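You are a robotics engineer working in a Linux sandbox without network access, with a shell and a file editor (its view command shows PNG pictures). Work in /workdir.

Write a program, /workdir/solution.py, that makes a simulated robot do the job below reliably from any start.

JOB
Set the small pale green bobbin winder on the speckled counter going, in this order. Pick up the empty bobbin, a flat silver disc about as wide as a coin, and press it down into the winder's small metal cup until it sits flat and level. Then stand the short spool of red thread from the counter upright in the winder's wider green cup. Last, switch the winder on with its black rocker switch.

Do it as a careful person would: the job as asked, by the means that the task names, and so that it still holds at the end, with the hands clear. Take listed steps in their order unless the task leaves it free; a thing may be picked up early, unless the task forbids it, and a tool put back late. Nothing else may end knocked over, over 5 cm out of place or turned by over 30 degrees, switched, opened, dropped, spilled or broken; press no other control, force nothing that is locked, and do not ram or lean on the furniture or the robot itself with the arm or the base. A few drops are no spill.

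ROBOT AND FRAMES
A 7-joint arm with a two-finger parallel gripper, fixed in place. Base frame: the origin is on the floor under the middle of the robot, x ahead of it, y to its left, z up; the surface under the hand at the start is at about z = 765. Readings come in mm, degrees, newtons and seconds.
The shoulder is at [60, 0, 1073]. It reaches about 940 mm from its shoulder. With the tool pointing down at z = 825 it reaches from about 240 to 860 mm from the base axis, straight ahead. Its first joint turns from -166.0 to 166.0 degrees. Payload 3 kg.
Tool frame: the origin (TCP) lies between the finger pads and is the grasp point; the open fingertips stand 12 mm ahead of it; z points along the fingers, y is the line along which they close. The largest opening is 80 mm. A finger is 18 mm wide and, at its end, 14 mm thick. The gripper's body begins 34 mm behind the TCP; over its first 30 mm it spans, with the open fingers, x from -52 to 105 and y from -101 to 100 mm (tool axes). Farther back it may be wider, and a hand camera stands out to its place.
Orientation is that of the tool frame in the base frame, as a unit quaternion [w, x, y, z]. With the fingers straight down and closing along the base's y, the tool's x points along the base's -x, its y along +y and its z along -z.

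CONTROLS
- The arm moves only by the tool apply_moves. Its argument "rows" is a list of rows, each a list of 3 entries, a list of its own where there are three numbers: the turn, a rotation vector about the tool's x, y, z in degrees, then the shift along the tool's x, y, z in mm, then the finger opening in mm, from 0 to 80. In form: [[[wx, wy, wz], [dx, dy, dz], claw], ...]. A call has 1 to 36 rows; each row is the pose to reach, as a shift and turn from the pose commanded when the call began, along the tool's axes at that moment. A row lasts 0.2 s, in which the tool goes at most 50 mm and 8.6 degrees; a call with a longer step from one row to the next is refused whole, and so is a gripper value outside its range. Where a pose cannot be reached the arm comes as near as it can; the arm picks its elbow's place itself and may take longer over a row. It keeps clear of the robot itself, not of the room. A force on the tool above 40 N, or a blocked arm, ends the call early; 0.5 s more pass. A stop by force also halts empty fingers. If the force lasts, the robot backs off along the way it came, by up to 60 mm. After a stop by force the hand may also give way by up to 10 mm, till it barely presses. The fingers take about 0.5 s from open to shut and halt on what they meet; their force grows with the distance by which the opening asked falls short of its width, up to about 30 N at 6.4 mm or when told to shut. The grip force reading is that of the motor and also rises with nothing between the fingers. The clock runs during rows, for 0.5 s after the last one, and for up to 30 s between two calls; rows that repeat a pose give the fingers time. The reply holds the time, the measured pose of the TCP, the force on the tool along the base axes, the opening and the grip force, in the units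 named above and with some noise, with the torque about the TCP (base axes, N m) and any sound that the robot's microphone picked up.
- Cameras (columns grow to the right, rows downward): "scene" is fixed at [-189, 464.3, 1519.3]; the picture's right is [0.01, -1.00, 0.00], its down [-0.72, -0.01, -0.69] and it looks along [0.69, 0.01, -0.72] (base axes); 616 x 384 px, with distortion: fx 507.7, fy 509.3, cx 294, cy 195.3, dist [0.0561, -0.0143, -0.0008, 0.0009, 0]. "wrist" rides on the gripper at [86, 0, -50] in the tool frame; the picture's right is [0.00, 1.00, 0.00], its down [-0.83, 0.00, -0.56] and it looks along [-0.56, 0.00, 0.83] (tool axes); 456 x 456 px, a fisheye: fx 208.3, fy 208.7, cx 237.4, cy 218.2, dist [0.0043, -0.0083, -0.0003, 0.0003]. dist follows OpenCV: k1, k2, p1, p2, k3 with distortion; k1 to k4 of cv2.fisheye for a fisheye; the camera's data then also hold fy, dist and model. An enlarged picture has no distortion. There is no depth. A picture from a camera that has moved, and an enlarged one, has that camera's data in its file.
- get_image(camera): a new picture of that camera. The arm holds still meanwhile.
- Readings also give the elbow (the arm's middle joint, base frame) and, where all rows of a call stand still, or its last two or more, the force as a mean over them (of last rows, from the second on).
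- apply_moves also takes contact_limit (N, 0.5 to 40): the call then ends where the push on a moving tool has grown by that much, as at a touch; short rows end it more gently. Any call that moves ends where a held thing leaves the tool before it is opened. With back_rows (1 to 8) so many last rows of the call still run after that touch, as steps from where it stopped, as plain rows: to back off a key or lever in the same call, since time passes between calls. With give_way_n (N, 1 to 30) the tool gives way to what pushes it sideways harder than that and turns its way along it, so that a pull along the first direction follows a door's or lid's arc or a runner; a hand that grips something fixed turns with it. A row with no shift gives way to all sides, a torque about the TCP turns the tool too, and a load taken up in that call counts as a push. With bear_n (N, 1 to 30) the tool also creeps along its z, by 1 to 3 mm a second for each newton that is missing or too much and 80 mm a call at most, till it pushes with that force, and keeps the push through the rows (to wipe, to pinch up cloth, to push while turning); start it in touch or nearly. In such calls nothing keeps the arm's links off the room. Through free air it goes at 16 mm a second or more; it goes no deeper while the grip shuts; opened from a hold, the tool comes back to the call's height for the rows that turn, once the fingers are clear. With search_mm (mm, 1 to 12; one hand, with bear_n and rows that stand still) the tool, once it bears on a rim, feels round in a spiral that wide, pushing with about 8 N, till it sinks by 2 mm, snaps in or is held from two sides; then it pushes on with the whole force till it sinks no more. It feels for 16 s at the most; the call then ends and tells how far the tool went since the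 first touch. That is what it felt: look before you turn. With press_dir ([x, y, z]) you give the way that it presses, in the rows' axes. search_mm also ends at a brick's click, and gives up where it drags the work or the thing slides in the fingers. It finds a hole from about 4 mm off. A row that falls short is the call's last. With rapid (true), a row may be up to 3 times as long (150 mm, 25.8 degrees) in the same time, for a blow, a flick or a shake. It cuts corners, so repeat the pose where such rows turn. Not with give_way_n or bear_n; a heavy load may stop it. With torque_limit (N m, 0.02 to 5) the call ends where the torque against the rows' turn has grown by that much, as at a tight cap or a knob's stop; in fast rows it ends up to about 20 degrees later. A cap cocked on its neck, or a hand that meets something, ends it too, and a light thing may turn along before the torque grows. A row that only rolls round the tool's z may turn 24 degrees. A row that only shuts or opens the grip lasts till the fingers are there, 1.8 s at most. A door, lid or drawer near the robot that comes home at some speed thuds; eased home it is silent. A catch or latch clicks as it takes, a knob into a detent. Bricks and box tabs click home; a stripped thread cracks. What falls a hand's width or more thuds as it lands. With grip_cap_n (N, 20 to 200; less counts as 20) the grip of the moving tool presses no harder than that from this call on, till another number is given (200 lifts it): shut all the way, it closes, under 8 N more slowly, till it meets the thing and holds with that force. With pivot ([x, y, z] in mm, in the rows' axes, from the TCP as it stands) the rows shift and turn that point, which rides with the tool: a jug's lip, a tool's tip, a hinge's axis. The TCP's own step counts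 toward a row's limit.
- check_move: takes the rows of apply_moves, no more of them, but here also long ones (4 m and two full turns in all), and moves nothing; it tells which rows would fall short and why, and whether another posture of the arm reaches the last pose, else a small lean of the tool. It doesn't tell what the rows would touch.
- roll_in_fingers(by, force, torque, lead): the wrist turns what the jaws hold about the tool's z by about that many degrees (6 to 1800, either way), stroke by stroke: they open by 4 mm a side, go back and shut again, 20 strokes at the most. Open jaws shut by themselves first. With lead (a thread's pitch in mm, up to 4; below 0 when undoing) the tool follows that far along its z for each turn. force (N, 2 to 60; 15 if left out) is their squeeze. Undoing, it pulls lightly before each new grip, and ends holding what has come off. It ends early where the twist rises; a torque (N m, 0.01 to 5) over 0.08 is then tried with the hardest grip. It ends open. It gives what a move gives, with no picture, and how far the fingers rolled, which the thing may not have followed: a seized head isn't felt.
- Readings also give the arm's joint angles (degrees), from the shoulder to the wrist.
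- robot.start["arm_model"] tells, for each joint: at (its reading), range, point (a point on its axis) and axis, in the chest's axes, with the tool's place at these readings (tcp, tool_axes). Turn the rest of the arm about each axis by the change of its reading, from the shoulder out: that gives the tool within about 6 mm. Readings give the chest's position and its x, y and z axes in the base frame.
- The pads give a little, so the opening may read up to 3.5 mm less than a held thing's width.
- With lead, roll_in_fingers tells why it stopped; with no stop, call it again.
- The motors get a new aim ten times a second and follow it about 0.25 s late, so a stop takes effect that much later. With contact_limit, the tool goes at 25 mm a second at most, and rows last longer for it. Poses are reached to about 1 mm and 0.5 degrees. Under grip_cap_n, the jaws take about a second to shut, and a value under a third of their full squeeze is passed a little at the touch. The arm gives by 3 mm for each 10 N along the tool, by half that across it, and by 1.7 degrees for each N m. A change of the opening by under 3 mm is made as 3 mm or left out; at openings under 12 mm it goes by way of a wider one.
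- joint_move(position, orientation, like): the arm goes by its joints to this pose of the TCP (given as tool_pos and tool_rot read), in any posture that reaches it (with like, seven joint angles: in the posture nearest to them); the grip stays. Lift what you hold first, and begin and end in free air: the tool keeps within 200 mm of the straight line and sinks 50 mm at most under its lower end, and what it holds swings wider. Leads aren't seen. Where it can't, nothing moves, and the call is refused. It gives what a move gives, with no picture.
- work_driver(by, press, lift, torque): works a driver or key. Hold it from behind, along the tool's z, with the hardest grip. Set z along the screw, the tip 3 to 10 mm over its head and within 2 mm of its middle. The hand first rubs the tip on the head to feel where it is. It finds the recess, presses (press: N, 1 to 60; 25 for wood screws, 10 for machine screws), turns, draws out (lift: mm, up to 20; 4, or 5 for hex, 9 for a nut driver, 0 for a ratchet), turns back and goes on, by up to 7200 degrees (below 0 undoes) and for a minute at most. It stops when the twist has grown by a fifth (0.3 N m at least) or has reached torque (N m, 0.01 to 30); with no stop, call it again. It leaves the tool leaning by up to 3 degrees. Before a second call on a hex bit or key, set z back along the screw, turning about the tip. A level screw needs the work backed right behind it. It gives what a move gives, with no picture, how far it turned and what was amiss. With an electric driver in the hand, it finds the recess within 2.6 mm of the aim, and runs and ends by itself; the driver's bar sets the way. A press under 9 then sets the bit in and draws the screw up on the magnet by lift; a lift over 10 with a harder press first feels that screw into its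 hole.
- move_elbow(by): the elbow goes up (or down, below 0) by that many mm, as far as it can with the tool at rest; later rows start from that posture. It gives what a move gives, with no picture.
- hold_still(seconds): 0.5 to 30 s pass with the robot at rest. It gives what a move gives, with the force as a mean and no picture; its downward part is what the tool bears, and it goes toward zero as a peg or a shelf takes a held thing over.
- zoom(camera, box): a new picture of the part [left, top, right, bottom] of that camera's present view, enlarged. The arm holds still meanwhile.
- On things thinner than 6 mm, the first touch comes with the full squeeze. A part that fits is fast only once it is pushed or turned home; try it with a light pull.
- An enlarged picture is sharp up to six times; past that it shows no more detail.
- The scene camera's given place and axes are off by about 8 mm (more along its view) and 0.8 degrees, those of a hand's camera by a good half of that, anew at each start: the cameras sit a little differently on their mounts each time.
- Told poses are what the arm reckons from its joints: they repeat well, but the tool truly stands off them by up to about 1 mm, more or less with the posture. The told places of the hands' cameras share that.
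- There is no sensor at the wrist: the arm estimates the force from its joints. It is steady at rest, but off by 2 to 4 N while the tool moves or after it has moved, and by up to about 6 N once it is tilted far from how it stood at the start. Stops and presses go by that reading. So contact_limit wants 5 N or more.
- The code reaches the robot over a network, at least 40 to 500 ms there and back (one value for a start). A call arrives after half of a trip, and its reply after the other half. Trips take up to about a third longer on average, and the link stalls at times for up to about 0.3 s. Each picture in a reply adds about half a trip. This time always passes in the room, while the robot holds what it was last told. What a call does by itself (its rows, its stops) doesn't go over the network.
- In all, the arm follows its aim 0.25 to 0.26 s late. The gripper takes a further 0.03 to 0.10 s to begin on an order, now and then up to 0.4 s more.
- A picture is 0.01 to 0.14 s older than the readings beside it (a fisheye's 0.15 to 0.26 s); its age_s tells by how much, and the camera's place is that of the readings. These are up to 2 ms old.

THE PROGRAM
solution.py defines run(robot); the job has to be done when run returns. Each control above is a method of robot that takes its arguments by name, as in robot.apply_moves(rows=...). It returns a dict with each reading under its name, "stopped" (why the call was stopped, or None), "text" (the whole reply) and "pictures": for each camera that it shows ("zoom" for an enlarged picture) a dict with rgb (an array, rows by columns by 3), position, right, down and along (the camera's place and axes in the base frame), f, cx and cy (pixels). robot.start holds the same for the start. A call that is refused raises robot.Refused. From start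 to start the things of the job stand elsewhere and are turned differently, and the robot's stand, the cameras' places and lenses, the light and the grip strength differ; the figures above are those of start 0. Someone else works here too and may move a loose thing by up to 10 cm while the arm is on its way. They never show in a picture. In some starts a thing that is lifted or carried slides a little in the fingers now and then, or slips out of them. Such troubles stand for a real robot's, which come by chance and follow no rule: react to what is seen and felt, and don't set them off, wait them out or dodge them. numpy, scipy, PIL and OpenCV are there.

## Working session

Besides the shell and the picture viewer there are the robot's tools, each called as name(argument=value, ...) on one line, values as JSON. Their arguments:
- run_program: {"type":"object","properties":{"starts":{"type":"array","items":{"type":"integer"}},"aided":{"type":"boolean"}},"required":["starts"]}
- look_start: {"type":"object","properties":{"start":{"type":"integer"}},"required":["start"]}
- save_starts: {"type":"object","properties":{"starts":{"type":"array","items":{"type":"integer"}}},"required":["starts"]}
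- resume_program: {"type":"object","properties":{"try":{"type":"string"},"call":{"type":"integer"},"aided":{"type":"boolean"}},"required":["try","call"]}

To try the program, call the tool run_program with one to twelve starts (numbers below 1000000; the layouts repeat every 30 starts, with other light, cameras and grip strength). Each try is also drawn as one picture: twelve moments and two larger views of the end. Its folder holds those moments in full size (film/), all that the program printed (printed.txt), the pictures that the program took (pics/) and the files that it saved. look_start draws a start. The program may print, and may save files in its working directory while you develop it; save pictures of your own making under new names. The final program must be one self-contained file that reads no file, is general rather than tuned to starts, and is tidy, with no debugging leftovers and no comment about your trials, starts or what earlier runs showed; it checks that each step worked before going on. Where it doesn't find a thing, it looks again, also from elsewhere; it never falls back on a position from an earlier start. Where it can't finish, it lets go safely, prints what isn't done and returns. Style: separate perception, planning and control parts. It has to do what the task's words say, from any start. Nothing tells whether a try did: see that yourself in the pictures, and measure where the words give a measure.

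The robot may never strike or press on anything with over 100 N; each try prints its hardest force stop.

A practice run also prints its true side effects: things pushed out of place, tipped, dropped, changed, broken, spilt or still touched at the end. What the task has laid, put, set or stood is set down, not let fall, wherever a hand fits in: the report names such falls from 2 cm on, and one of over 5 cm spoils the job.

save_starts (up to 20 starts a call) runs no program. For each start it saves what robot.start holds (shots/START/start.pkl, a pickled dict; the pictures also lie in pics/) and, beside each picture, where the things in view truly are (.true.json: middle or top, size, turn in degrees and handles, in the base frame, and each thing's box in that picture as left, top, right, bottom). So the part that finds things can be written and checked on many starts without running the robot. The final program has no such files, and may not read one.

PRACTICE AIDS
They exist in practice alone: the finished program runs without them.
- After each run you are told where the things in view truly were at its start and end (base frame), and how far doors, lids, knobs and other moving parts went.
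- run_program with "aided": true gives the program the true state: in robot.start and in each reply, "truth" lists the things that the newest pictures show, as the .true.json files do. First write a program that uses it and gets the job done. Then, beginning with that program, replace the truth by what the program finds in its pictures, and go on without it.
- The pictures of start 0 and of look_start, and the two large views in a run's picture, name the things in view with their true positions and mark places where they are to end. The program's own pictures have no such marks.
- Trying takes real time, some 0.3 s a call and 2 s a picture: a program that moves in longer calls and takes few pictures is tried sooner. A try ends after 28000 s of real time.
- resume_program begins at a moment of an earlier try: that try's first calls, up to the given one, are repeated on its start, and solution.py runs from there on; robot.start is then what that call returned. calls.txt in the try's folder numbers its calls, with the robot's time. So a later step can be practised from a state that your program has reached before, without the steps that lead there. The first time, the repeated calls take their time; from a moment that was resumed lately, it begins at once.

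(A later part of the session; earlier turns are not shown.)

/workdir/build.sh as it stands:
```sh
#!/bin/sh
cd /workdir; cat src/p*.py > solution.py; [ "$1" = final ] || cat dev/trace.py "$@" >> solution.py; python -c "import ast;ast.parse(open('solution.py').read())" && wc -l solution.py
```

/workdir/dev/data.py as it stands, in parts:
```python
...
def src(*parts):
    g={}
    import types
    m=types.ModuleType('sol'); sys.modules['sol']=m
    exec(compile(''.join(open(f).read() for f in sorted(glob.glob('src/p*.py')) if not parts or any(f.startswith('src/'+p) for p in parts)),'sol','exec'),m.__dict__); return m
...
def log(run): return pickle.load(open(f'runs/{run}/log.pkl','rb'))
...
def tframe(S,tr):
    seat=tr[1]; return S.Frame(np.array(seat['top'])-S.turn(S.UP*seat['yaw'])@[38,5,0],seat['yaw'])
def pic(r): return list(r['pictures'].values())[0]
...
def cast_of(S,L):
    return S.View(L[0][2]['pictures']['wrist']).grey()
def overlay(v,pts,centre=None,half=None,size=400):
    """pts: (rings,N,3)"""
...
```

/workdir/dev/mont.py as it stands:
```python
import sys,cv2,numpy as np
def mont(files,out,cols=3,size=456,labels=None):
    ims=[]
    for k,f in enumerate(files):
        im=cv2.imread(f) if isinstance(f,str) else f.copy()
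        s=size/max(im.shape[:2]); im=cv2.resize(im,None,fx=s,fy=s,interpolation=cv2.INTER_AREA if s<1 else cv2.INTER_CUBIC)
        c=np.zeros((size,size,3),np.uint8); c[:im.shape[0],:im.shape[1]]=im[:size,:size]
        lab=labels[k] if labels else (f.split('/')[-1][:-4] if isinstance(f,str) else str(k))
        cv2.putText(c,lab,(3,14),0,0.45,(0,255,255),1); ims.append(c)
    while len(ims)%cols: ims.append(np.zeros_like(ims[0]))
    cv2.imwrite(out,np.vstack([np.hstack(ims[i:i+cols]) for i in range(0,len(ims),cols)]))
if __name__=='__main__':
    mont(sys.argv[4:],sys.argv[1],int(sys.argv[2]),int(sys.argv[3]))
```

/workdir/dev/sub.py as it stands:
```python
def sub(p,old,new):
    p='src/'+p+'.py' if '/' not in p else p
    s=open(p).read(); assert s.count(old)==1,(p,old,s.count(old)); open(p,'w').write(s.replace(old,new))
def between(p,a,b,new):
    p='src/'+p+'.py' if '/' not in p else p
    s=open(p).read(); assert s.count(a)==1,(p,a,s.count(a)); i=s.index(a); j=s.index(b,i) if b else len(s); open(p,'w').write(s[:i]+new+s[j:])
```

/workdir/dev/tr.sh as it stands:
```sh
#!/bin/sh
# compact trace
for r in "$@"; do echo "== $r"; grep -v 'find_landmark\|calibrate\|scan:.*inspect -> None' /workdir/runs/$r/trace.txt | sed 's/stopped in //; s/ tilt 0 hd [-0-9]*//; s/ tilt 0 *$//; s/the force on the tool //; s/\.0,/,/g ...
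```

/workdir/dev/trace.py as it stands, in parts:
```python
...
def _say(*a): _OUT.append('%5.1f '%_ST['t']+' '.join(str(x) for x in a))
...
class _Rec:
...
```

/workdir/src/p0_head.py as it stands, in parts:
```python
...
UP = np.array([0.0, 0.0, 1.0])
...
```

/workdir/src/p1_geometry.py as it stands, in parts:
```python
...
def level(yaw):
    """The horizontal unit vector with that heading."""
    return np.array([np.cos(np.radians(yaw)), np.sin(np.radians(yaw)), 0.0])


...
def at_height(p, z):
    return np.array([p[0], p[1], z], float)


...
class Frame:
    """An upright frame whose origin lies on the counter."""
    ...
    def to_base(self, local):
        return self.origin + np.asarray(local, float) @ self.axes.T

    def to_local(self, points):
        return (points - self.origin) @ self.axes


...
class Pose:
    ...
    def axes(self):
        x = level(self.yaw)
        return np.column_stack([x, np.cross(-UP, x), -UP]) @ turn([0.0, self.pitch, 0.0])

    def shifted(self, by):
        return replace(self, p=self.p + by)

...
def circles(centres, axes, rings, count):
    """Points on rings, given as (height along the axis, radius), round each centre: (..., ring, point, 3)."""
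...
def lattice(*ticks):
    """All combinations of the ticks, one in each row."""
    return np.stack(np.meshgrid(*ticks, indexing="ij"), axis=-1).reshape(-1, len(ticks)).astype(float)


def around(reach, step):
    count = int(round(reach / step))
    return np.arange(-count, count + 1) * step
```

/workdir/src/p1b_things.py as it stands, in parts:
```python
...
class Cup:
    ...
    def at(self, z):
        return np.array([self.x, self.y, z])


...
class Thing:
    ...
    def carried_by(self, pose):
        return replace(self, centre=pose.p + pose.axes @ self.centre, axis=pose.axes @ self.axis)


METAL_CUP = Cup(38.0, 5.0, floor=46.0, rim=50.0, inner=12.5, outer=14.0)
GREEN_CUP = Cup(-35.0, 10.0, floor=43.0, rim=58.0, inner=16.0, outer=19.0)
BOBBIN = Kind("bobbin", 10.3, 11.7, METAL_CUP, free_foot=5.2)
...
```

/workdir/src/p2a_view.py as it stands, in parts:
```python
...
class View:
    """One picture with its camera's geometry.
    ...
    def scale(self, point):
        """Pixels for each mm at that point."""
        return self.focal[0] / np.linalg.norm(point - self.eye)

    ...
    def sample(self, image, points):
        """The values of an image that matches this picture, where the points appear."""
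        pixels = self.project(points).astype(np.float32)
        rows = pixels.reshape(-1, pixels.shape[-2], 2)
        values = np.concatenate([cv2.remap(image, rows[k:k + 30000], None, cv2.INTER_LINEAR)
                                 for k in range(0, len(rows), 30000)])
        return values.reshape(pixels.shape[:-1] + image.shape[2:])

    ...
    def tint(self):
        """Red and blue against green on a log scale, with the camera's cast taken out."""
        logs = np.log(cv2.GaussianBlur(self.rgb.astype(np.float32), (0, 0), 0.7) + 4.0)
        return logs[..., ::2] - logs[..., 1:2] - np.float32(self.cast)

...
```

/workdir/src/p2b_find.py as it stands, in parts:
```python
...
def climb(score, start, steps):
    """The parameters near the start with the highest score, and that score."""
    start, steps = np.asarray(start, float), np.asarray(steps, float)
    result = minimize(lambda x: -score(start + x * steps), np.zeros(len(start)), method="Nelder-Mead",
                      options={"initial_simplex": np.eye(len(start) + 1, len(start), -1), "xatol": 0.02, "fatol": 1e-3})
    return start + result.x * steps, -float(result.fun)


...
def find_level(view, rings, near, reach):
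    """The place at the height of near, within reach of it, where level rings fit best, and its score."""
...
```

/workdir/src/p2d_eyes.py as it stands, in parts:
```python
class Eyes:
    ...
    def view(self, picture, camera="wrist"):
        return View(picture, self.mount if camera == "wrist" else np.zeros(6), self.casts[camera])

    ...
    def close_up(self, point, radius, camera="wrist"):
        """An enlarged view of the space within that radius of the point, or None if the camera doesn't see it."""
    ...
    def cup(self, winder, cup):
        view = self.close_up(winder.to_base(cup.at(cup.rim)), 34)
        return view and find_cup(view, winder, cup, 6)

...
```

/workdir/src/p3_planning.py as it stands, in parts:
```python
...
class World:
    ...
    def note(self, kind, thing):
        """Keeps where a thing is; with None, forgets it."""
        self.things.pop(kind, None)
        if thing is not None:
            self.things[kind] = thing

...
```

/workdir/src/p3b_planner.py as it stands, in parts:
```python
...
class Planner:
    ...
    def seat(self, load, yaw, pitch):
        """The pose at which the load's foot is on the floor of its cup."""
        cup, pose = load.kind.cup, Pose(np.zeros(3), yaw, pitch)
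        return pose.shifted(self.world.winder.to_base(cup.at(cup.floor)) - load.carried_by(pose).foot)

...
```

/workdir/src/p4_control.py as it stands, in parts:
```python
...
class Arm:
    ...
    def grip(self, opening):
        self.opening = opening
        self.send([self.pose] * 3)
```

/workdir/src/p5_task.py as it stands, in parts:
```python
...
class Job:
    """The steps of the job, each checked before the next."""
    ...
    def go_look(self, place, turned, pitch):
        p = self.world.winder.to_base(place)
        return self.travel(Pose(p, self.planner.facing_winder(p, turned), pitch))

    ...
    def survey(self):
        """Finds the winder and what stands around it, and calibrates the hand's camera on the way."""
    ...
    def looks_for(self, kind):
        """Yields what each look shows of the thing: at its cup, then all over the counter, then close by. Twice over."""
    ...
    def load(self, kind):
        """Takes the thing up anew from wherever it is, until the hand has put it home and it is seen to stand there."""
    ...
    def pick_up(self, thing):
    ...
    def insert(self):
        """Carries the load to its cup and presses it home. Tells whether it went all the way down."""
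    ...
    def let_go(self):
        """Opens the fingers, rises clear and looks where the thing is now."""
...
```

```bash
cd /workdir && dev/tr.sh 032_start132 | head -22; cat src/p2c_spool.py | sed -n 1,209p
```

```text
== 032_start132
 1.0 #3 survey.rough_winder -> frame [-15.8, -1.6, 0] 5.6 
 20.1 #16 survey.exact_winder -> frame [0.8, -1.7, 0] -1.5 
 23.0 #18 look_into_cup:bobbin.inspect -> None 
 26.2 #29 scan:bobbin.inspect -> bobbin [-96, -392, 5.9] TRUE [-97.1, -391.7, 6]
 26.2 #29 load:bobbin.scan -> bobbin [-96, -392, 5.9] TRUE [-97.1, -391.7, 6] tilt 0 (3s)
 26.2 grasp -> plan [-95.2, -390.7, 19.6] cost 0 yaw 420 pitch 20 top 270
 32.6 #32 pick_up.inspect -> None 
 32.6 #37 scan:bobbin.inspect -> bobbin [-23, -353.9, 5.9] TRUE [-22.8, -352.8, 6]
 32.6 #37 pick_up.scan -> bobbin [-23, -353.9, 5.9] TRUE [-22.8, -352.8, 6]
 32.6 grasp -> plan [-22.2, -352.6, 19.6] cost 0 yaw 420 pitch 20 top 72
 36.4 #40 pick_up.inspect -> bobbin [-22.3, -353.3, 5.9] TRUE [-22.8, -352.8, 6]
 42.2 #44 insert.load -> load[-5.4, 0.7, 12.6] lean 0.8 at [-21.2, -353.4, 25.7] TRUE [-21.4, -352.8, 26]
 42.2 #44 insert.insertion -> plan [38.2, 3.3, 65.5] cost 1 yaw 450 pitch 19 top 86 
 46.9 #46 insert.cup -> None 
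 48.3 #49 insert.exact_winder -> frame [0.8, -2, 0] -1.4 
 48.3 #49 insert.insertion -> plan [38.3, 3, 65.5] cost 2 yaw 450 pitch 19 top 150 
 52.0 #51 insert.cup -> None 
 53.4 #54 insert.exact_winder -> frame [0.9, -1.1, 0] -0.1 
 53.4 #54 insert.insertion -> plan [38.2, 4.8, 65.5] cost 2 yaw 450 pitch 19 top 150 
 57.0 #56 insert.cup -> None 
 58.4 #59 insert.exact_winder -> frame [0.6, -1.9, 0] -1.4 


class Thread:
    """Scores how well a spool in space explains the coloured thread and label that a picture shows near a place."""
    THREAD, FLANGE, LABEL, HOLE = 12.4, 4.4, 6.75, 2.8

    def __init__(self, view, near, colour=RED):
        window = np.zeros(view.rgb.shape[:2], np.float32)
        cv2.circle(window, tuple(int(x) for x in view.project(near)), int(48 * view.scale(near)), 1.0, -1)
        self.view, self.seen = view, view.likeness(colour) * window
        self.total = float(self.seen.sum())

    def middle(self, z):
        """Where the coloured patch is, if it lies at that height."""
        moments = cv2.moments(self.seen)
        return self.view.on_level(np.array([moments["m10"], moments["m01"]]) / (moments["m00"] + 1e-9), z)

    def overlap(self, centre, axis):
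        half, inner = SPOOL.height / 2, SPOOL.height / 2 - self.FLANGE
        ahead = (self.view.eye - centre) @ axis
        end = np.sign(ahead)
        rings = [(-inner, self.THREAD), (inner, self.THREAD), (end * inner, SPOOL.radius - 0.3),
                 (end * half, SPOOL.radius - 0.3), (half, self.LABEL), (half, self.HOLE)]
        pixels = np.int32(16 * self.view.project(circles(centre, axis, rings, 24)).clip(-2000, 2000))
        layers = [(pixels[:2], 1, True), (pixels[2:4], 0, abs(ahead) > inner),
                  (pixels[4], 1, ahead > half), (pixels[5], 0, ahead > half)]
        drawn = np.zeros(self.seen.shape, np.uint8)
        for outline, value, visible in layers:
            if visible:
                cv2.fillConvexPoly(drawn, cv2.convexHull(outline.reshape(-1, 2)), value, shift=4)
        area = cv2.countNonZero(drawn)
        both = cv2.mean(self.seen, drawn)[0] * area
        return both / (area + self.total - both + 1e-6)

    def standing(self, axis=UP):
        """The best fit of a spool that stands on the counter."""
        z = COUNTER_Z + SPOOL.height / 2
        return self.best(lambda x: (at_height(x, z), axis), self.middle(z)[:2] + lattice(around(20, 4), around(20, 4)), (2, 2))

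    def best(self, place, starts, steps):
        """Fits the parameters that place() turns into a centre and an axis. Returns these and the overlap."""
        def score(x):
            return 10 * self.overlap(*place(x))
        starts = sorted(starts, key=lambda x: -score(np.array(x, float)))[:6]
        x, _ = max((climb(score, start, steps) for start in starts), key=lambda found: found[1])
        x, value = climb(score, x, np.array(steps) / 2)
        return (*place(x), value / 10)


def resting_spool(view, near, former_axis):
    """The red spool near the place, in whatever way it rests, or None.

    Only the label tells its ends apart. Where no end shows, it is taken to point as it formerly did.
    """
    thread, z, headings = Thread(view, near), COUNTER_Z + SPOOL.radius - 0.4, range(0, 360, 30)
    if thread.total < 8:
        return None
    fits = [thread.standing(UP), thread.standing(-UP)]
    if max(fit[2] for fit in fits) < 0.86:
        fits.append(thread.best(lambda x: (at_height(x, z), level(x[2])), [(*thread.middle(z)[:2], h) for h in headings],
                                (2, 2, 8)))
    if max(fit[2] for fit in fits) < 0.86:
        ray, side = unit(thread.middle(z) - view.eye), view.axes[:, 0]

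        def anywhere(x):
            return (thread.middle(COUNTER_Z + x[2]) + side * x[0] + np.cross(ray, side) * x[1],
                    turn(level(x[3] + 90) * x[4]) @ UP)
        starts = lattice((0,), (-6, 0, 6), (20, 45, 70), headings, (5, 45, 90, 135, 175))
        centre, axis, overlap = thread.best(anywhere, starts, (2, 2, 6, 12, 12))
        fits.append((centre, axis, overlap - 0.04))
    centre, axis, overlap = max(fits, key=lambda fit: fit[2])
    if axis @ former_axis < 0 and thread.overlap(centre, -axis) > thread.overlap(centre, axis) - 0.006:
        axis = -axis
    return Thing(SPOOL, centre, axis) if overlap > 0.66 and 5 < centre[2] - COUNTER_Z < 100 else None


def spool_in_cup(view, top):
    """The spool standing with its top near that place, told by its top flange and label; or None."""
    place, score = find_level(view, ((0, SPOOL.radius - 0.25), (0, Thread.LABEL), (0, Thread.HOLE)), top, 6)
    return Thing(SPOOL, place - UP * SPOOL.height / 2, UP) if score > 1.7 else None


FLANGES = ((5.6, 10.15), (-5.0, 10.15))


def is_silver(view, centre, axis=UP):
    """Whether the face of a bobbin there is free of the colours of a spool's label and of the winder."""
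    face = circles(centre, axis, [(5.6, radius) for radius in (2, 4, 6, 8)], 12)
    return (np.mean(abs(view.sample(view.tint, face)[..., 0]) > 0.36) < 0.15
            and view.sample(view.likeness(PALE_GREEN), face).mean() < 0.6)


def peaks(centres, scores, least):
    """Up to five (score, centre) that reach that score and lie a bobbin's width apart."""
    found, scores = [], scores.copy()
    while len(found) < 5 and scores.max(initial=0.0) > least:
        found.append((scores.max(), centres[scores.argmax()]))
        scores[np.linalg.norm(centres - found[-1][1], axis=1) < 22] = 0.0
    return found


def round_spots(view, centres):
    """Those of the centres that look most like a bobbin lying flat, as (score, centre)."""
    return [spot for spot in peaks(centres, Edges(view).fit(centres, UP, FLANGES, 28), 0.55) if is_silver(view, spot[1])]


def sharp_spots(view, centres):
    """Those of the centres with a small, colourless cluster of edges sharper than the counter's, as (score, centre)."""
    logs = np.log(view.rgb.mean(axis=2, dtype=np.float32) + 12.0)
    crisp = abs(cv2.GaussianBlur(logs, (0, 0), 1.0) - cv2.GaussianBlur(logs, (0, 0), 1.8))
    sharp = np.clip(crisp / (3.0 * np.median(crisp) + 1e-4) - 1.0, 0, 1) - 3 * (abs(view.tint[..., 0]) > 0.36)
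    sharp = cv2.GaussianBlur(np.float32(sharp), (0, 0), 1.5 * view.scale(centres[0]))
    rings = view.sample(sharp, circles(centres, unit(view.eye - centres), [(0, r) for r in (2, 5, 8, 17, 21)], 12))
    return peaks(centres, rings[:, :3].mean(axis=(1, 2)) - 1.5 * abs(rings[:, 3:]).mean(axis=(1, 2)), 0.2)


def sharp_rim(view, centre):
    """The share of a bobbin's upper rim there that is a sharp edge with a smooth face inside it."""
    (top, radius), offsets = FLANGES[0], np.arange(-3.0, 1.01, 0.2)
    logs = cv2.GaussianBlur(np.log(view.rgb.astype(np.float32) + 12.0), (0, 0), 1.0)
    polar = view.sample(logs, circles(centre, UP, [(top, radius + offset) for offset in offsets], 240))
    polar = polar.reshape(len(offsets), -1, 5, 3).mean(axis=2)
    steps, at = np.linalg.norm(polar[2:] - polar[:-2], axis=2), offsets[1:-1]
    return np.mean(steps[abs(at) < 0.5].max(axis=0) > 1.5 * steps[at < -0.9].max(axis=0))


def tumbled_bobbin(view, ground, reach):
    """The best fit of a bobbin that leans or stands on its edge with a face toward the camera, and its score."""
    def place(x):
        tilt, yaw = np.radians(x[..., 2]), np.radians(x[..., 3])
        axis = np.stack([np.sin(tilt) * np.cos(yaw), np.sin(tilt) * np.sin(yaw), np.cos(tilt)], axis=-1)
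        rise = BOBBIN.radius * abs(np.sin(tilt)) + BOBBIN.height / 2 * abs(np.cos(tilt))
        return ground + np.stack([x[..., 0], x[..., 1], rise], axis=-1), axis

    def averted(x):
        centre, axis = place(x)
        return np.maximum(0.25 - (unit(view.eye - centre) * axis).sum(axis=-1), 0.0)

    ticks, edges = around(reach, 1.5), Edges(view)
    tries = np.vstack([lattice(ticks, ticks, (tilt,), range(0, 360, step))
                       for tilt, step in ((22, 45), (45, 24), (68, 15), (90, 6))])
    tries = tries[averted(tries) == 0]
    rough = Edges(view, max(1.4, view.scale(ground))).fit(*place(tries), FLANGES, 28)
    fits = [climb(lambda x: edges.fit(*place(x[None]), FLANGES, 80)[0] - 5 * averted(x), start, (0.5, 0.5, 4, 4))
            for start in tries[np.argsort(-rough)[:6]]]
    x, score = max(fits, key=lambda fit: fit[1])
    return Thing(BOBBIN, *place(x)), score


def resting_bobbin(view, ground, reach):
    """The bobbin within reach of a place on what bears it, or None. One that doesn't lie flat needs a near view."""
    centre, score = find_level(view, FLANGES, ground + UP * BOBBIN.height / 2, reach)
    flat = score > 0.55 and score + sharp_rim(view, centre) > 1.4 and is_silver(view, centre)
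    if not (flat and score > 0.9) and np.linalg.norm(view.eye - ground) < 200:
        bobbin, fit = tumbled_bobbin(view, ground, reach)
        better = not flat or (bobbin.tilt > 45 and fit > score + 0.25)
        if fit > 0.95 and better and is_silver(view, bobbin.centre, bobbin.axis):
            return bobbin
    return Thing(BOBBIN, centre, UP) if flat else None


def held_thing(view, pose, expected):
    """A thing between the fingers, which may have slid and swung from where it is expected; None if it isn't seen."""
    ray, side = unit(expected.centre - view.eye), pose.axes[:, 1]
    frame = np.array([np.cross(ray, side), side, ray])

    def place(x):
        swing = np.radians(x[..., 3:])
        return expected.centre + x[..., :3] @ frame, expected.axis * np.cos(swing) + np.cross(side, expected.axis) * np.sin(swing)

    if expected.kind is SPOOL:
        thread = Thread(view, expected.centre)
        centre, axis, score = thread.best(place, [np.zeros(4)], (1, 1, 1, 2))
        if score < 0.88:
            starts = lattice(around(21, 3), (0,), (-6, 4, 14), around(60, 10))
            centre, axis, score = max((centre, axis, score), thread.best(place, starts, (2, 1, 3, 6)), key=lambda fit: fit[2])
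        return Thing(SPOOL, centre, axis) if score > 0.7 else None

    def doubt(x):
        return 0.025 * abs(x[..., 2]) + 0.003 * abs(x[..., 3])

    tries, edges = lattice(around(9, 0.6), around(1.2, 0.6), around(6, 3), around(56, 4)), Edges(view, 2.0)
    rough, rims = Edges(view, 4.0).fit(*place(tries), FLANGES) - doubt(tries), [(z, BOBBIN.radius - 0.04) for z, _ in FLANGES]
    fits = [climb(lambda x: edges.fit(*place(x[None]), rims, 80)[0] - doubt(x), start, (0.3, 0.3, 1.5, 2))
            for start in (np.zeros(4), *tries[np.argsort(-rough)[:4]])]
    x, score = max(fits, key=lambda fit: fit[1])
    # Its size tells its distance only to about 3 mm; within that, it is taken to have slid straight down.
    sunk = x[0] * ray[2] / frame[0, 2] * np.clip(abs(x[0]) - 0.5, 0, 1) * (x[0] * frame[0, 2] < 0)
    x[2] -= np.clip(x[2] - sunk, -3.0, 3.0)
    return Thing(BOBBIN, *place(x)) if score > 0.62 else None


def find_cup(view, winder, cup, reach):
    """The middle of a cup's rim, or None."""
    rings = ((0, cup.outer),) if cup is METAL_CUP else ((0, cup.inner), (0, cup.outer))
    centre, score = find_level(view, rings, winder.to_base(cup.at(cup.rim)), reach)
    return centre if score > 0.42 * len(rings) else None


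def find_landmark(view, colour, z, areas, near):
    """Of the patches with that colour and a fitting area at that height, the one nearest to a place; or None."""
    places = [place for place, area in view.blobs(colour, COUNTER_Z + z) if areas[0] < area < areas[1]]
    return min((place for place in places if apart(place, near) < 380), key=lambda place: apart(place, near), default=None)


def lamp_is_lit(view, winder):
    grey = view.rgb.min(axis=2).astype(np.float32)
    patch = view.sample(grey, winder.to_base(LAMP + lattice(around(9, 0.5), (0,), around(7, 0.5))))
    return np.percentile(patch, 96) > 1.3 * np.median(patch)
```

```bash
cd /workdir && python - <<'E'
import sys; sys.path.insert(0,'dev')
from data import *
L=log('032_start132')
idx=[56,58,59,88,219,227,246,236]
mont([pic(L[i][2])['rgb'][...,::-1].copy() for i in idx],'m0.png',4,340,['%d %s'%(i,L[i][3].split('/')[-1]) for i in idx])
E
```

```text
(no output)
```

View /workdir/m0.png

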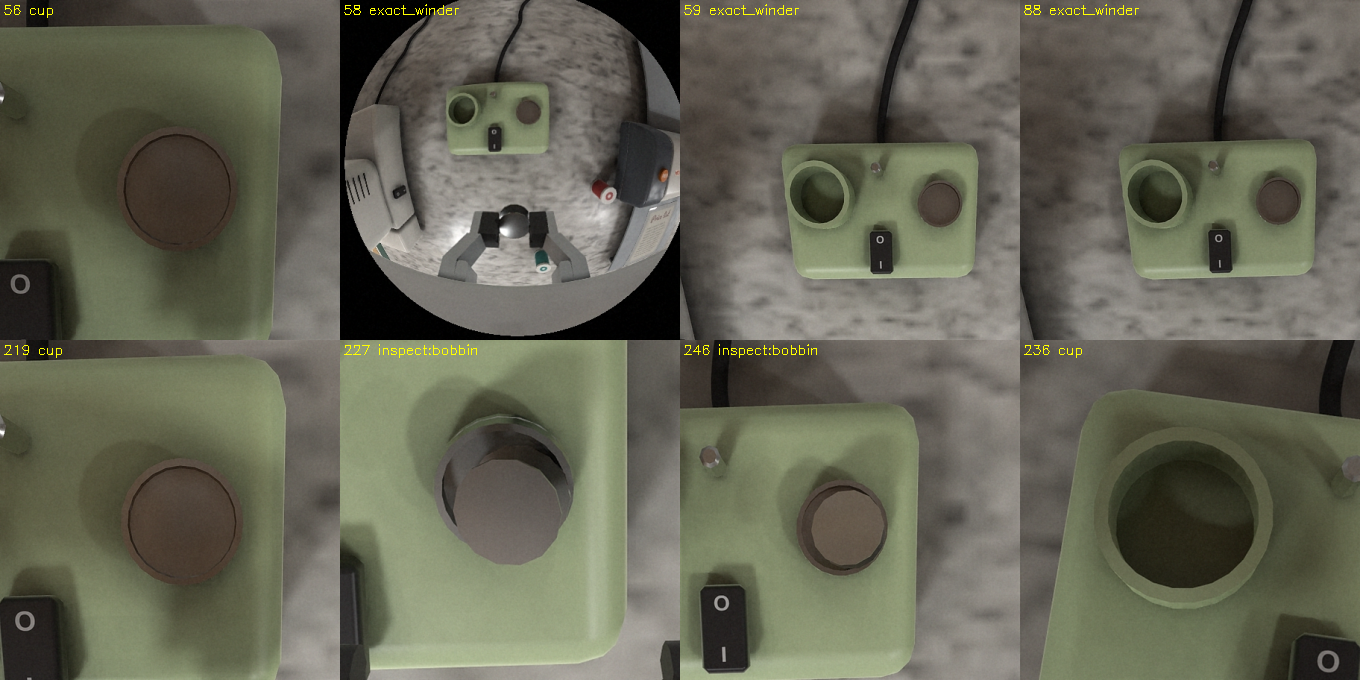

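```bash
cd /workdir && cat > dev/cupdata.py <<'E'
import sys; sys.path.insert(0,'dev')
from data import *
S=src(); out=[]; touches=[]
for f in sorted(glob.glob('runs/*/log.pkl')):
    run=f.split('/')[1]
    if not os.path.exists(f'runs/{run}/mount.npy') or not os.path.exists(f'runs/{run}/trace.txt'): continue
    L=log(run)
    if 'truth' not in L[0][2] or len(L)<20: continue
    try: mount=np.load(f'runs/{run}/mount.npy'); F=tframe(S,L[0][2]['truth'])
    except Exception: continue
    cast=cast_of(S,L); tr=L[0][2]['truth']
    for i,(n,k,r,t) in enumerate(L):
        tr=r.get('truth') or tr
        if n!='zoom': continue
        last=t.split('/')[-1]; kind=None
        if last=='exact_winder': kind='wide'
        elif last=='cup': kind='metal' if 'load:bobbin' in t else 'green' if 'load:spool' in t else None
        elif last=='inspect:bobbin' and tr[0]['name']=='empty bobbin' and np.linalg.norm(F.to_local(np.array(tr[0]['centre']))-[38,5,52])<8: kind='seated'
        if kind: out.append(dict(run=run,i=i,kind=kind,tag=t,pic=r['pictures']['zoom'],mount=mount,cast=cast,F=(F.origin,F.yaw),bobbin=tr[0]))
pickle.dump(out,open('dev/cupdata.pkl','wb'))
import collections; print(collections.Counter(o['kind'] for o in out), len({o['run'].split('_')[1] for o in out}))
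E
python dev/cupdata.py; grep -h -B1 'load:bobbin.insert -> ' runs/0[1-3]*/trace.txt | grep 'touch dz' | awk '{print $5}' | sort -n | tr '\n' ' '; echo; grep -h -B1 'load:spool.insert -> ' runs/0[1-3]*/trace.txt | grep 'touch dz' | awk '{print $5}' | sort -n | tr '\n' ' '; echo; grep -c 'insert.cup -> None' runs/0[1-3]*/trace.txt | grep -v ':0'
```

```text
Counter({'seated': 86, 'metal': 76, 'wide': 71, 'green': 45}) 42
-3.2 -1.3 -1.2 -0.9 -0.7 -0.7 -0.6 -0.5 -0.4 -0.4 -0.3 -0.2 -0.1 -0.1 -0.1 -0.0 -0.0 0.0 0.1 0.1 0.1 0.2 0.2 0.2 0.2 0.3 0.3 0.4 0.4 0.4 0.6 0.7 0.9 1.2 1.4 1.4 1.5 1.5 1.7 2.1 2.3 2.4 
-1.8 -1.0 -0.9 -0.8 -0.8 -0.7 -0.7 -0.4 -0.2 -0.1 -0.1 0.0 0.0 0.1 0.2 0.2 0.2 0.2 0.3 0.4 0.5 0.5 0.6 0.6 0.6 0.7 0.8 0.8 0.8 0.9 0.9 1.0 1.0 1.0 1.1 1.2 1.2 1.3 1.5 2.3 2.9 
runs/021_start9/trace.txt:1
runs/023_start23/trace.txt:1
runs/025_start120/trace.txt:1
runs/032_start129/trace.txt:10
runs/032_start132/trace.txt:7
```

```bash
cd /workdir && cat > dev/cupview.py <<'E'
import sys; sys.path.insert(0,'dev')
from data import *
S=src(); D=pickle.load(open('dev/cupdata.pkl','rb')); kind=sys.argv[1]; seen=set(); ims=[]; names=[]
for o in D[::-1]:
    if o['kind']!=kind or o['run'].split('_')[1] in seen: continue
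    seen.add(o['run'].split('_')[1]); v=S.View(o['pic'],o['mount'],o['cast']); F=S.Frame(*o['F'])
    ims.append(overlay(v,np.zeros((0,3)),F.to_base((38,5,52)),20,230)); names.append(o['run'][9:])
mont(ims[:24],'m0.png',6,230,names[:24])
E
python dev/cupview.py metal
```

```text
(no output)
```

View /workdir/m0.png

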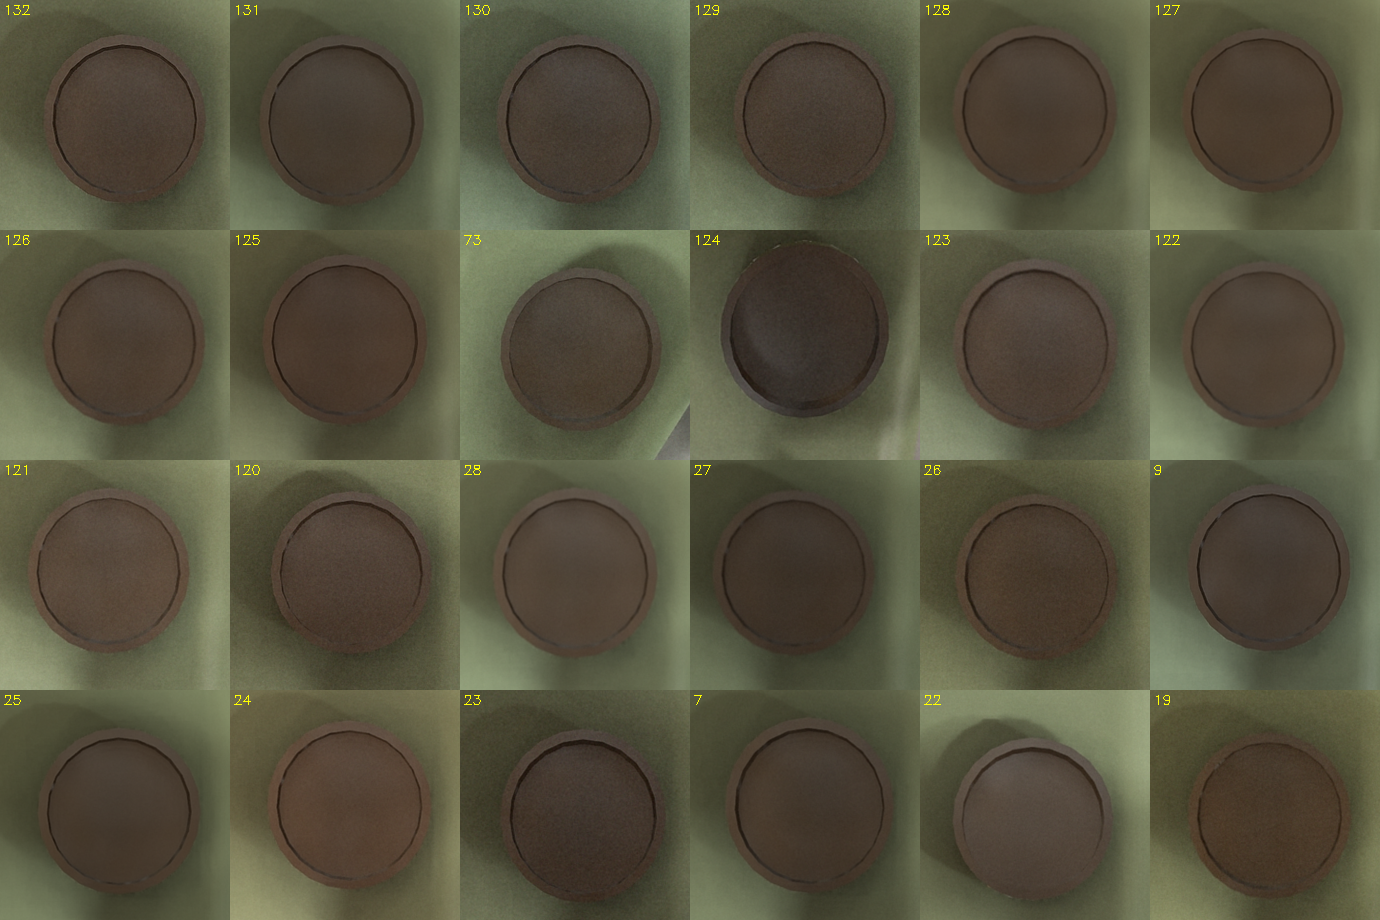

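```bash
cd /workdir && cat > dev/cuptest.py <<'E'
import sys; sys.path.insert(0,'dev')
from data import *
S=src(); D=pickle.load(open('dev/cupdata.pkl','rb')); rng=np.random.default_rng(0)
from numpy import r_
def new(view,near,reach,w=0.5,off=0.7,cap=0.2):
    warmth=cv2.GaussianBlur(view.tint@np.float32((1.0,w)),(0,0),0.3*view.scale(near))
    rings=[(0,14-off),(0,14+off)]
    def score(places):
        inside,outside=np.moveaxis(view.sample(warmth,S.circles(places,S.UP,rings,60)),-2,0)
        return np.tanh((inside-outside)/cap).mean(axis=-1)
    places=near+S.lattice(S.around(reach,0.5),S.around(reach,0.5),(0,))
    xy,val=S.climb(lambda xy: 10*score(S.at_height(xy,near[2])[None])[0],places[score(places).argmax()][:2],(0.3,0.3))
    return S.at_height(xy,near[2]),val/10
res={}
for o in D:
    if o['kind'] not in('metal','wide'): continue
    v=S.View(o['pic'],o['mount'],o['cast']); F=S.Frame(*o['F']); true=F.to_base((38,5,50)); near=true+r_[rng.uniform(-3,3,2),0]
    a,sa=S.find_level(v,((0,14),),near,6); c,sc=S.find_level(v,((0,14),(0,12.5)),near,6); b,sb=new(v,near,6)
    res.setdefault(o['run'],[]).append((o['kind'],o['i'],(F.to_local(a)-(38,5,50))[:2],sa,(F.to_local(b)-(38,5,50))[:2],sb,(F.to_local(c)-(38,5,50))[:2],sc))
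for kind in('metal','wide'):
    R=[x for r in res.values() for x in r if x[0]==kind]
    for name,k in(('old',2),('new',4),('two',6)):
        e=np.array([x[k] for x in R]); n=np.linalg.norm(e,axis=1); s=np.array([x[k+1] for x in R])
        print(kind,name,'mean',e.mean(0).round(2),'pct',np.percentile(n,[50,90,97,100]).round(2),'score',np.percentile(s,[0,3,10,50]).round(2))
for run,r in res.items():
    for x in r:
        if np.linalg.norm(x[2]-x[4])>0.6 or x[5]<0.5: print(run,x[0],x[1],x[2].round(1),round(x[3],2),x[4].round(1),round(x[5],2),x[6].round(1),round(x[7],2))
E
python dev/cuptest.py
```

```text
metal old mean [ 0.94 -1.05] pct [ 1.4   3.8   5.36 10.64] score [0.   0.2  0.37 0.53]
metal new mean [ 0.58 -0.79] pct [ 1.23  2.19  7.66 10.31] score [0.   0.21 0.79 0.8 ]
metal two mean [ 0.65 -0.68] pct [ 1.24  2.3   4.99 10.64] score [0.   0.49 1.09 1.36]
wide old mean [ 0.65 -0.75] pct [1.35 2.67 3.29 3.8 ] score [0.16 0.64 0.68 0.76]
wide new mean [ 0.56 -0.46] pct [1.22 2.06 3.13 5.73] score [0.01 0.66 0.67 0.69]
wide two mean [ 0.6  -1.95] pct [2.19 3.52 3.91 5.9 ] score [0.26 1.21 1.25 1.39]
012_start94 wide 16 [ 0.7 -2.6] 0.76 [ 0.9 -0.9] 0.73 [ 0.6 -2.6] 1.49
014_start106 metal 54 [ 1.5 -2.1] 0.44 [ 0.5 -0.8] 0.82 [ 0.6 -0.8] 1.22
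015_start108 wide 16 [-2.  -0.8] 0.68 [-1.8  1. ] 0.69 [-1.8 -0.7] 1.34
021_start9 metal 186 [5.5 0.6] 0.16 [ 0.2 -9.1] 0.02 [5.5 0.5] 0.3
021_start9 wide 189 [2.2 3.1] 0.16 [-2.5 -5.2] 0.01 [5.6 1.9] 0.26
021_start9 metal 191 [-2.9 -9.8] 0.0 [-2.9 -9.5] 0.0 [-2.9 -9.8] 0.0
021_start9 metal 194 [  2.5 -10.3] 0.0 [  2.5 -10. ] 0.0 [  2.5 -10.3] 0.0
022_start7 metal 163 [ 1.7 -1.5] 0.6 [ 0.6 -0.5] 0.78 [ 0.3 -0.8] 1.42
023_start23 metal 37 [ 0.8 -3.7] 0.42 [ 1. -2.] 0.79 [ 1.  -2.1] 1.17
023_start23 metal 42 [ 3.3 -3.4] 0.44 [ 1.3 -2. ] 0.81 [ 1.3 -2. ] 1.2
032_start129 metal 42 [ 2.5 -1.7] 0.37 [ 1.2 -0.1] 0.8 [ 1.2 -0. ] 1.24
032_start129 metal 47 [ 3.7 -0.3] 0.34 [1.4 0. ] 0.81 [ 1.5 -0. ] 1.22
032_start129 metal 52 [ 3.1 -1.6] 0.41 [ 1.3 -0.1] 0.8 [ 1.4 -0.2] 1.21
032_start129 wide 55 [ 1.2 -1.7] 0.66 [ 1.3 -0. ] 0.68 [ 1.3 -1.7] 1.29
032_start129 metal 78 [ 3.  -1.2] 0.41 [1.3 0.2] 0.8 [1.3 0.2] 1.2
032_start129 metal 83 [ 2.9 -1.5] 0.38 [1.3 0. ] 0.81 [1.2 0. ] 1.21
032_start129 metal 88 [ 2.2 -0.4] 0.32 [ 1.2 -0. ] 0.8 [ 1.2 -0. ] 1.22
032_start129 metal 93 [ 2.1 -1.8] 0.35 [ 1.3 -0.2] 0.81 [ 1.2 -0.1] 1.17
032_start129 metal 98 [ 2.3 -1.1] 0.38 [ 1.1 -0. ] 0.81 [ 1.1 -0. ] 1.2
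032_start130 metal 38 [ 1.  -1.9] 0.44 [ 0.5 -1. ] 0.82 [ 0.5 -1.1] 1.36
032_start132 wide 16 [ 0.5 -2.6] 0.74 [ 0.6 -0.9] 0.69 [ 0.7 -2.6] 1.49
032_start132 metal 46 [ 2.8 -3.2] 0.39 [ 1.1 -1.4] 0.79 [ 1.5 -1.6] 1.05
032_start132 wide 49 [ 0.6 -2.9] 0.67 [ 0.7 -1.1] 0.7 [ 0.8 -2.8] 1.34
032_start132 metal 51 [ 0.6 -3.6] 0.4 [ 0.9 -1.2] 0.8 [ 1.1 -1. ] 1.09
032_start132 wide 54 [ 0.3 -2.6] 0.7 [ 0.5 -1.1] 0.7 [ 0.5 -2.7] 1.41
032_start132 metal 56 [ 2.6 -2.8] 0.37 [ 0.8 -1.3] 0.8 [ 1.1 -1.2] 1.06
032_start132 wide 59 [ 0.3 -2.8] 0.69 [ 0.7 -1.1] 0.69 [ 0.7 -2.8] 1.42
032_start132 metal 61 [ 0.2 -3.5] 0.39 [ 0.9 -1.2] 0.8 [ 1.2 -1.1] 1.08
032_start132 metal 66 [ 0.4 -3.8] 0.38 [ 0.9 -1.3] 0.79 [ 1.3 -1.3] 1.08
032_start132 wide 69 [ 0.2 -2.8] 0.63 [ 0.6 -1. ] 0.68 [ 0.5 -2.7] 1.3
032_start132 metal 85 [ 3.7 -0.8] 0.4 [ 1.3 -0.8] 0.81 [ 1.3 -0.5] 1.06
032_start132 wide 88 [ 1.  -2.8] 0.68 [ 1. -1.] 0.69 [ 1.2 -2.7] 1.36
032_start132 metal 214 [ 2.5 -2.5] 0.39 [ 1.1 -1.2] 0.8 [ 1.2 -0.9] 1.1
032_start132 wide 217 [ 0.3 -2.6] 0.67 [ 0.8 -1.1] 0.69 [ 0.8 -2.8] 1.33
032_start132 metal 219 [ 2.4 -2.7] 0.4 [ 1.5 -1. ] 0.79 [ 1.4 -0.7] 1.16
```

```bash
cd /workdir && python - <<'E'
import sys; sys.path.insert(0,'dev')
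from sub import *
between('p2c_spool','def find_cup(','def find_landmark','''def find_green_cup(view, near, reach):
    """The middle of the green cup's rim, by its two edges; or None."""
    centre, score = find_level(view, ((0, GREEN_CUP.inner), (0, GREEN_CUP.outer)), near, reach)
    return centre if score > 0.84 else None


def find_metal_cup(view, near, reach):
    """The middle of the metal cup's rim, or None. It may be as bright as the body around it, so it is told by its hue."""
    warmth = cv2.GaussianBlur(view.tint @ np.float32((1.0, 0.5)), (0, 0), 0.3 * view.scale(near))
    rings = [(0, METAL_CUP.outer - 0.7), (0, METAL_CUP.outer + 0.7)]

    def contrast(places):
        seen = view.sample(warmth, circles(places, UP, rings, 60))
        return 10 * np.tanh((seen[:, 0] - seen[:, 1]) / 0.2).mean(axis=1)

    places = near + lattice(around(reach, 0.5), around(reach, 0.5), (0,))
    place, score = climb(lambda xy: contrast(at_height(xy, near[2])[None])[0], places[contrast(places).argmax(), :2], (0.3, 0.3))
    return at_height(place, near[2]) if score > 3.5 else None


def find_cup(view, winder, cup, reach):
    return (find_metal_cup if cup is METAL_CUP else find_green_cup)(view, winder.to_base(cup.at(cup.rim)), reach)


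''')
E
cat > dev/rim.py <<'E'

def run(robot):
    rec=_Rec(robot); job=Job(rec)
    try:
        job.survey(); seat=job.planner.seat; off=[np.zeros(3)]
        job.planner.seat=lambda *a: seat(*a).shifted(job.world.winder.axes@off[0])
        rng=np.random.default_rng(int(abs(robot.start['tool_pos'][0])*10)); a0=rng.uniform(0,360)
        for o in (0,3.3,3.3,1.2,3.3,3.3):
            a0+=97; off[0]=level(a0)*o
            for _ in range(4):
                thing=job.world.things.get(BOBBIN) or next(filter(None,job.looks_for(BOBBIN))); job.world.note(BOBBIN,thing)
                if job.pick_up(thing): break
            td=job.arm.touch_down; ok=[]
            class Stop(Exception): pass
            def touch(z,f): td(z,f); raise Stop
            job.arm.touch_down=touch
            try: job.insert()
            except Stop: ok=1
            del job.arm.touch_down
            if ok:
                thing=job.held.carried_by(job.arm.pose); job.arm.grip(35)
                _ST['tag']='/tilt0'; job.eyes.close_up(thing.centre,24); _ST['tag']=''
            job.let_go()
            if ok:
                job.go_look(*job.FRONT_VIEW); _ST['tag']='/tilt1'; job.eyes.close_up(job.world.winder.to_base((38,5,52)),24); _ST['tag']=''
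    except Exception: _say(_tb.format_exc()); print(_tb.format_exc()[-600:])
    finally:
        _pk.dump(_LOG,open('log.pkl','wb')); open('trace.txt','w').write('\n'.join(_OUT)+'\n'); np.save('mount.npy',_ST['job'].eyes.mount)
E
./build.sh dev/rim.py
```

```text
1759 solution.py
```

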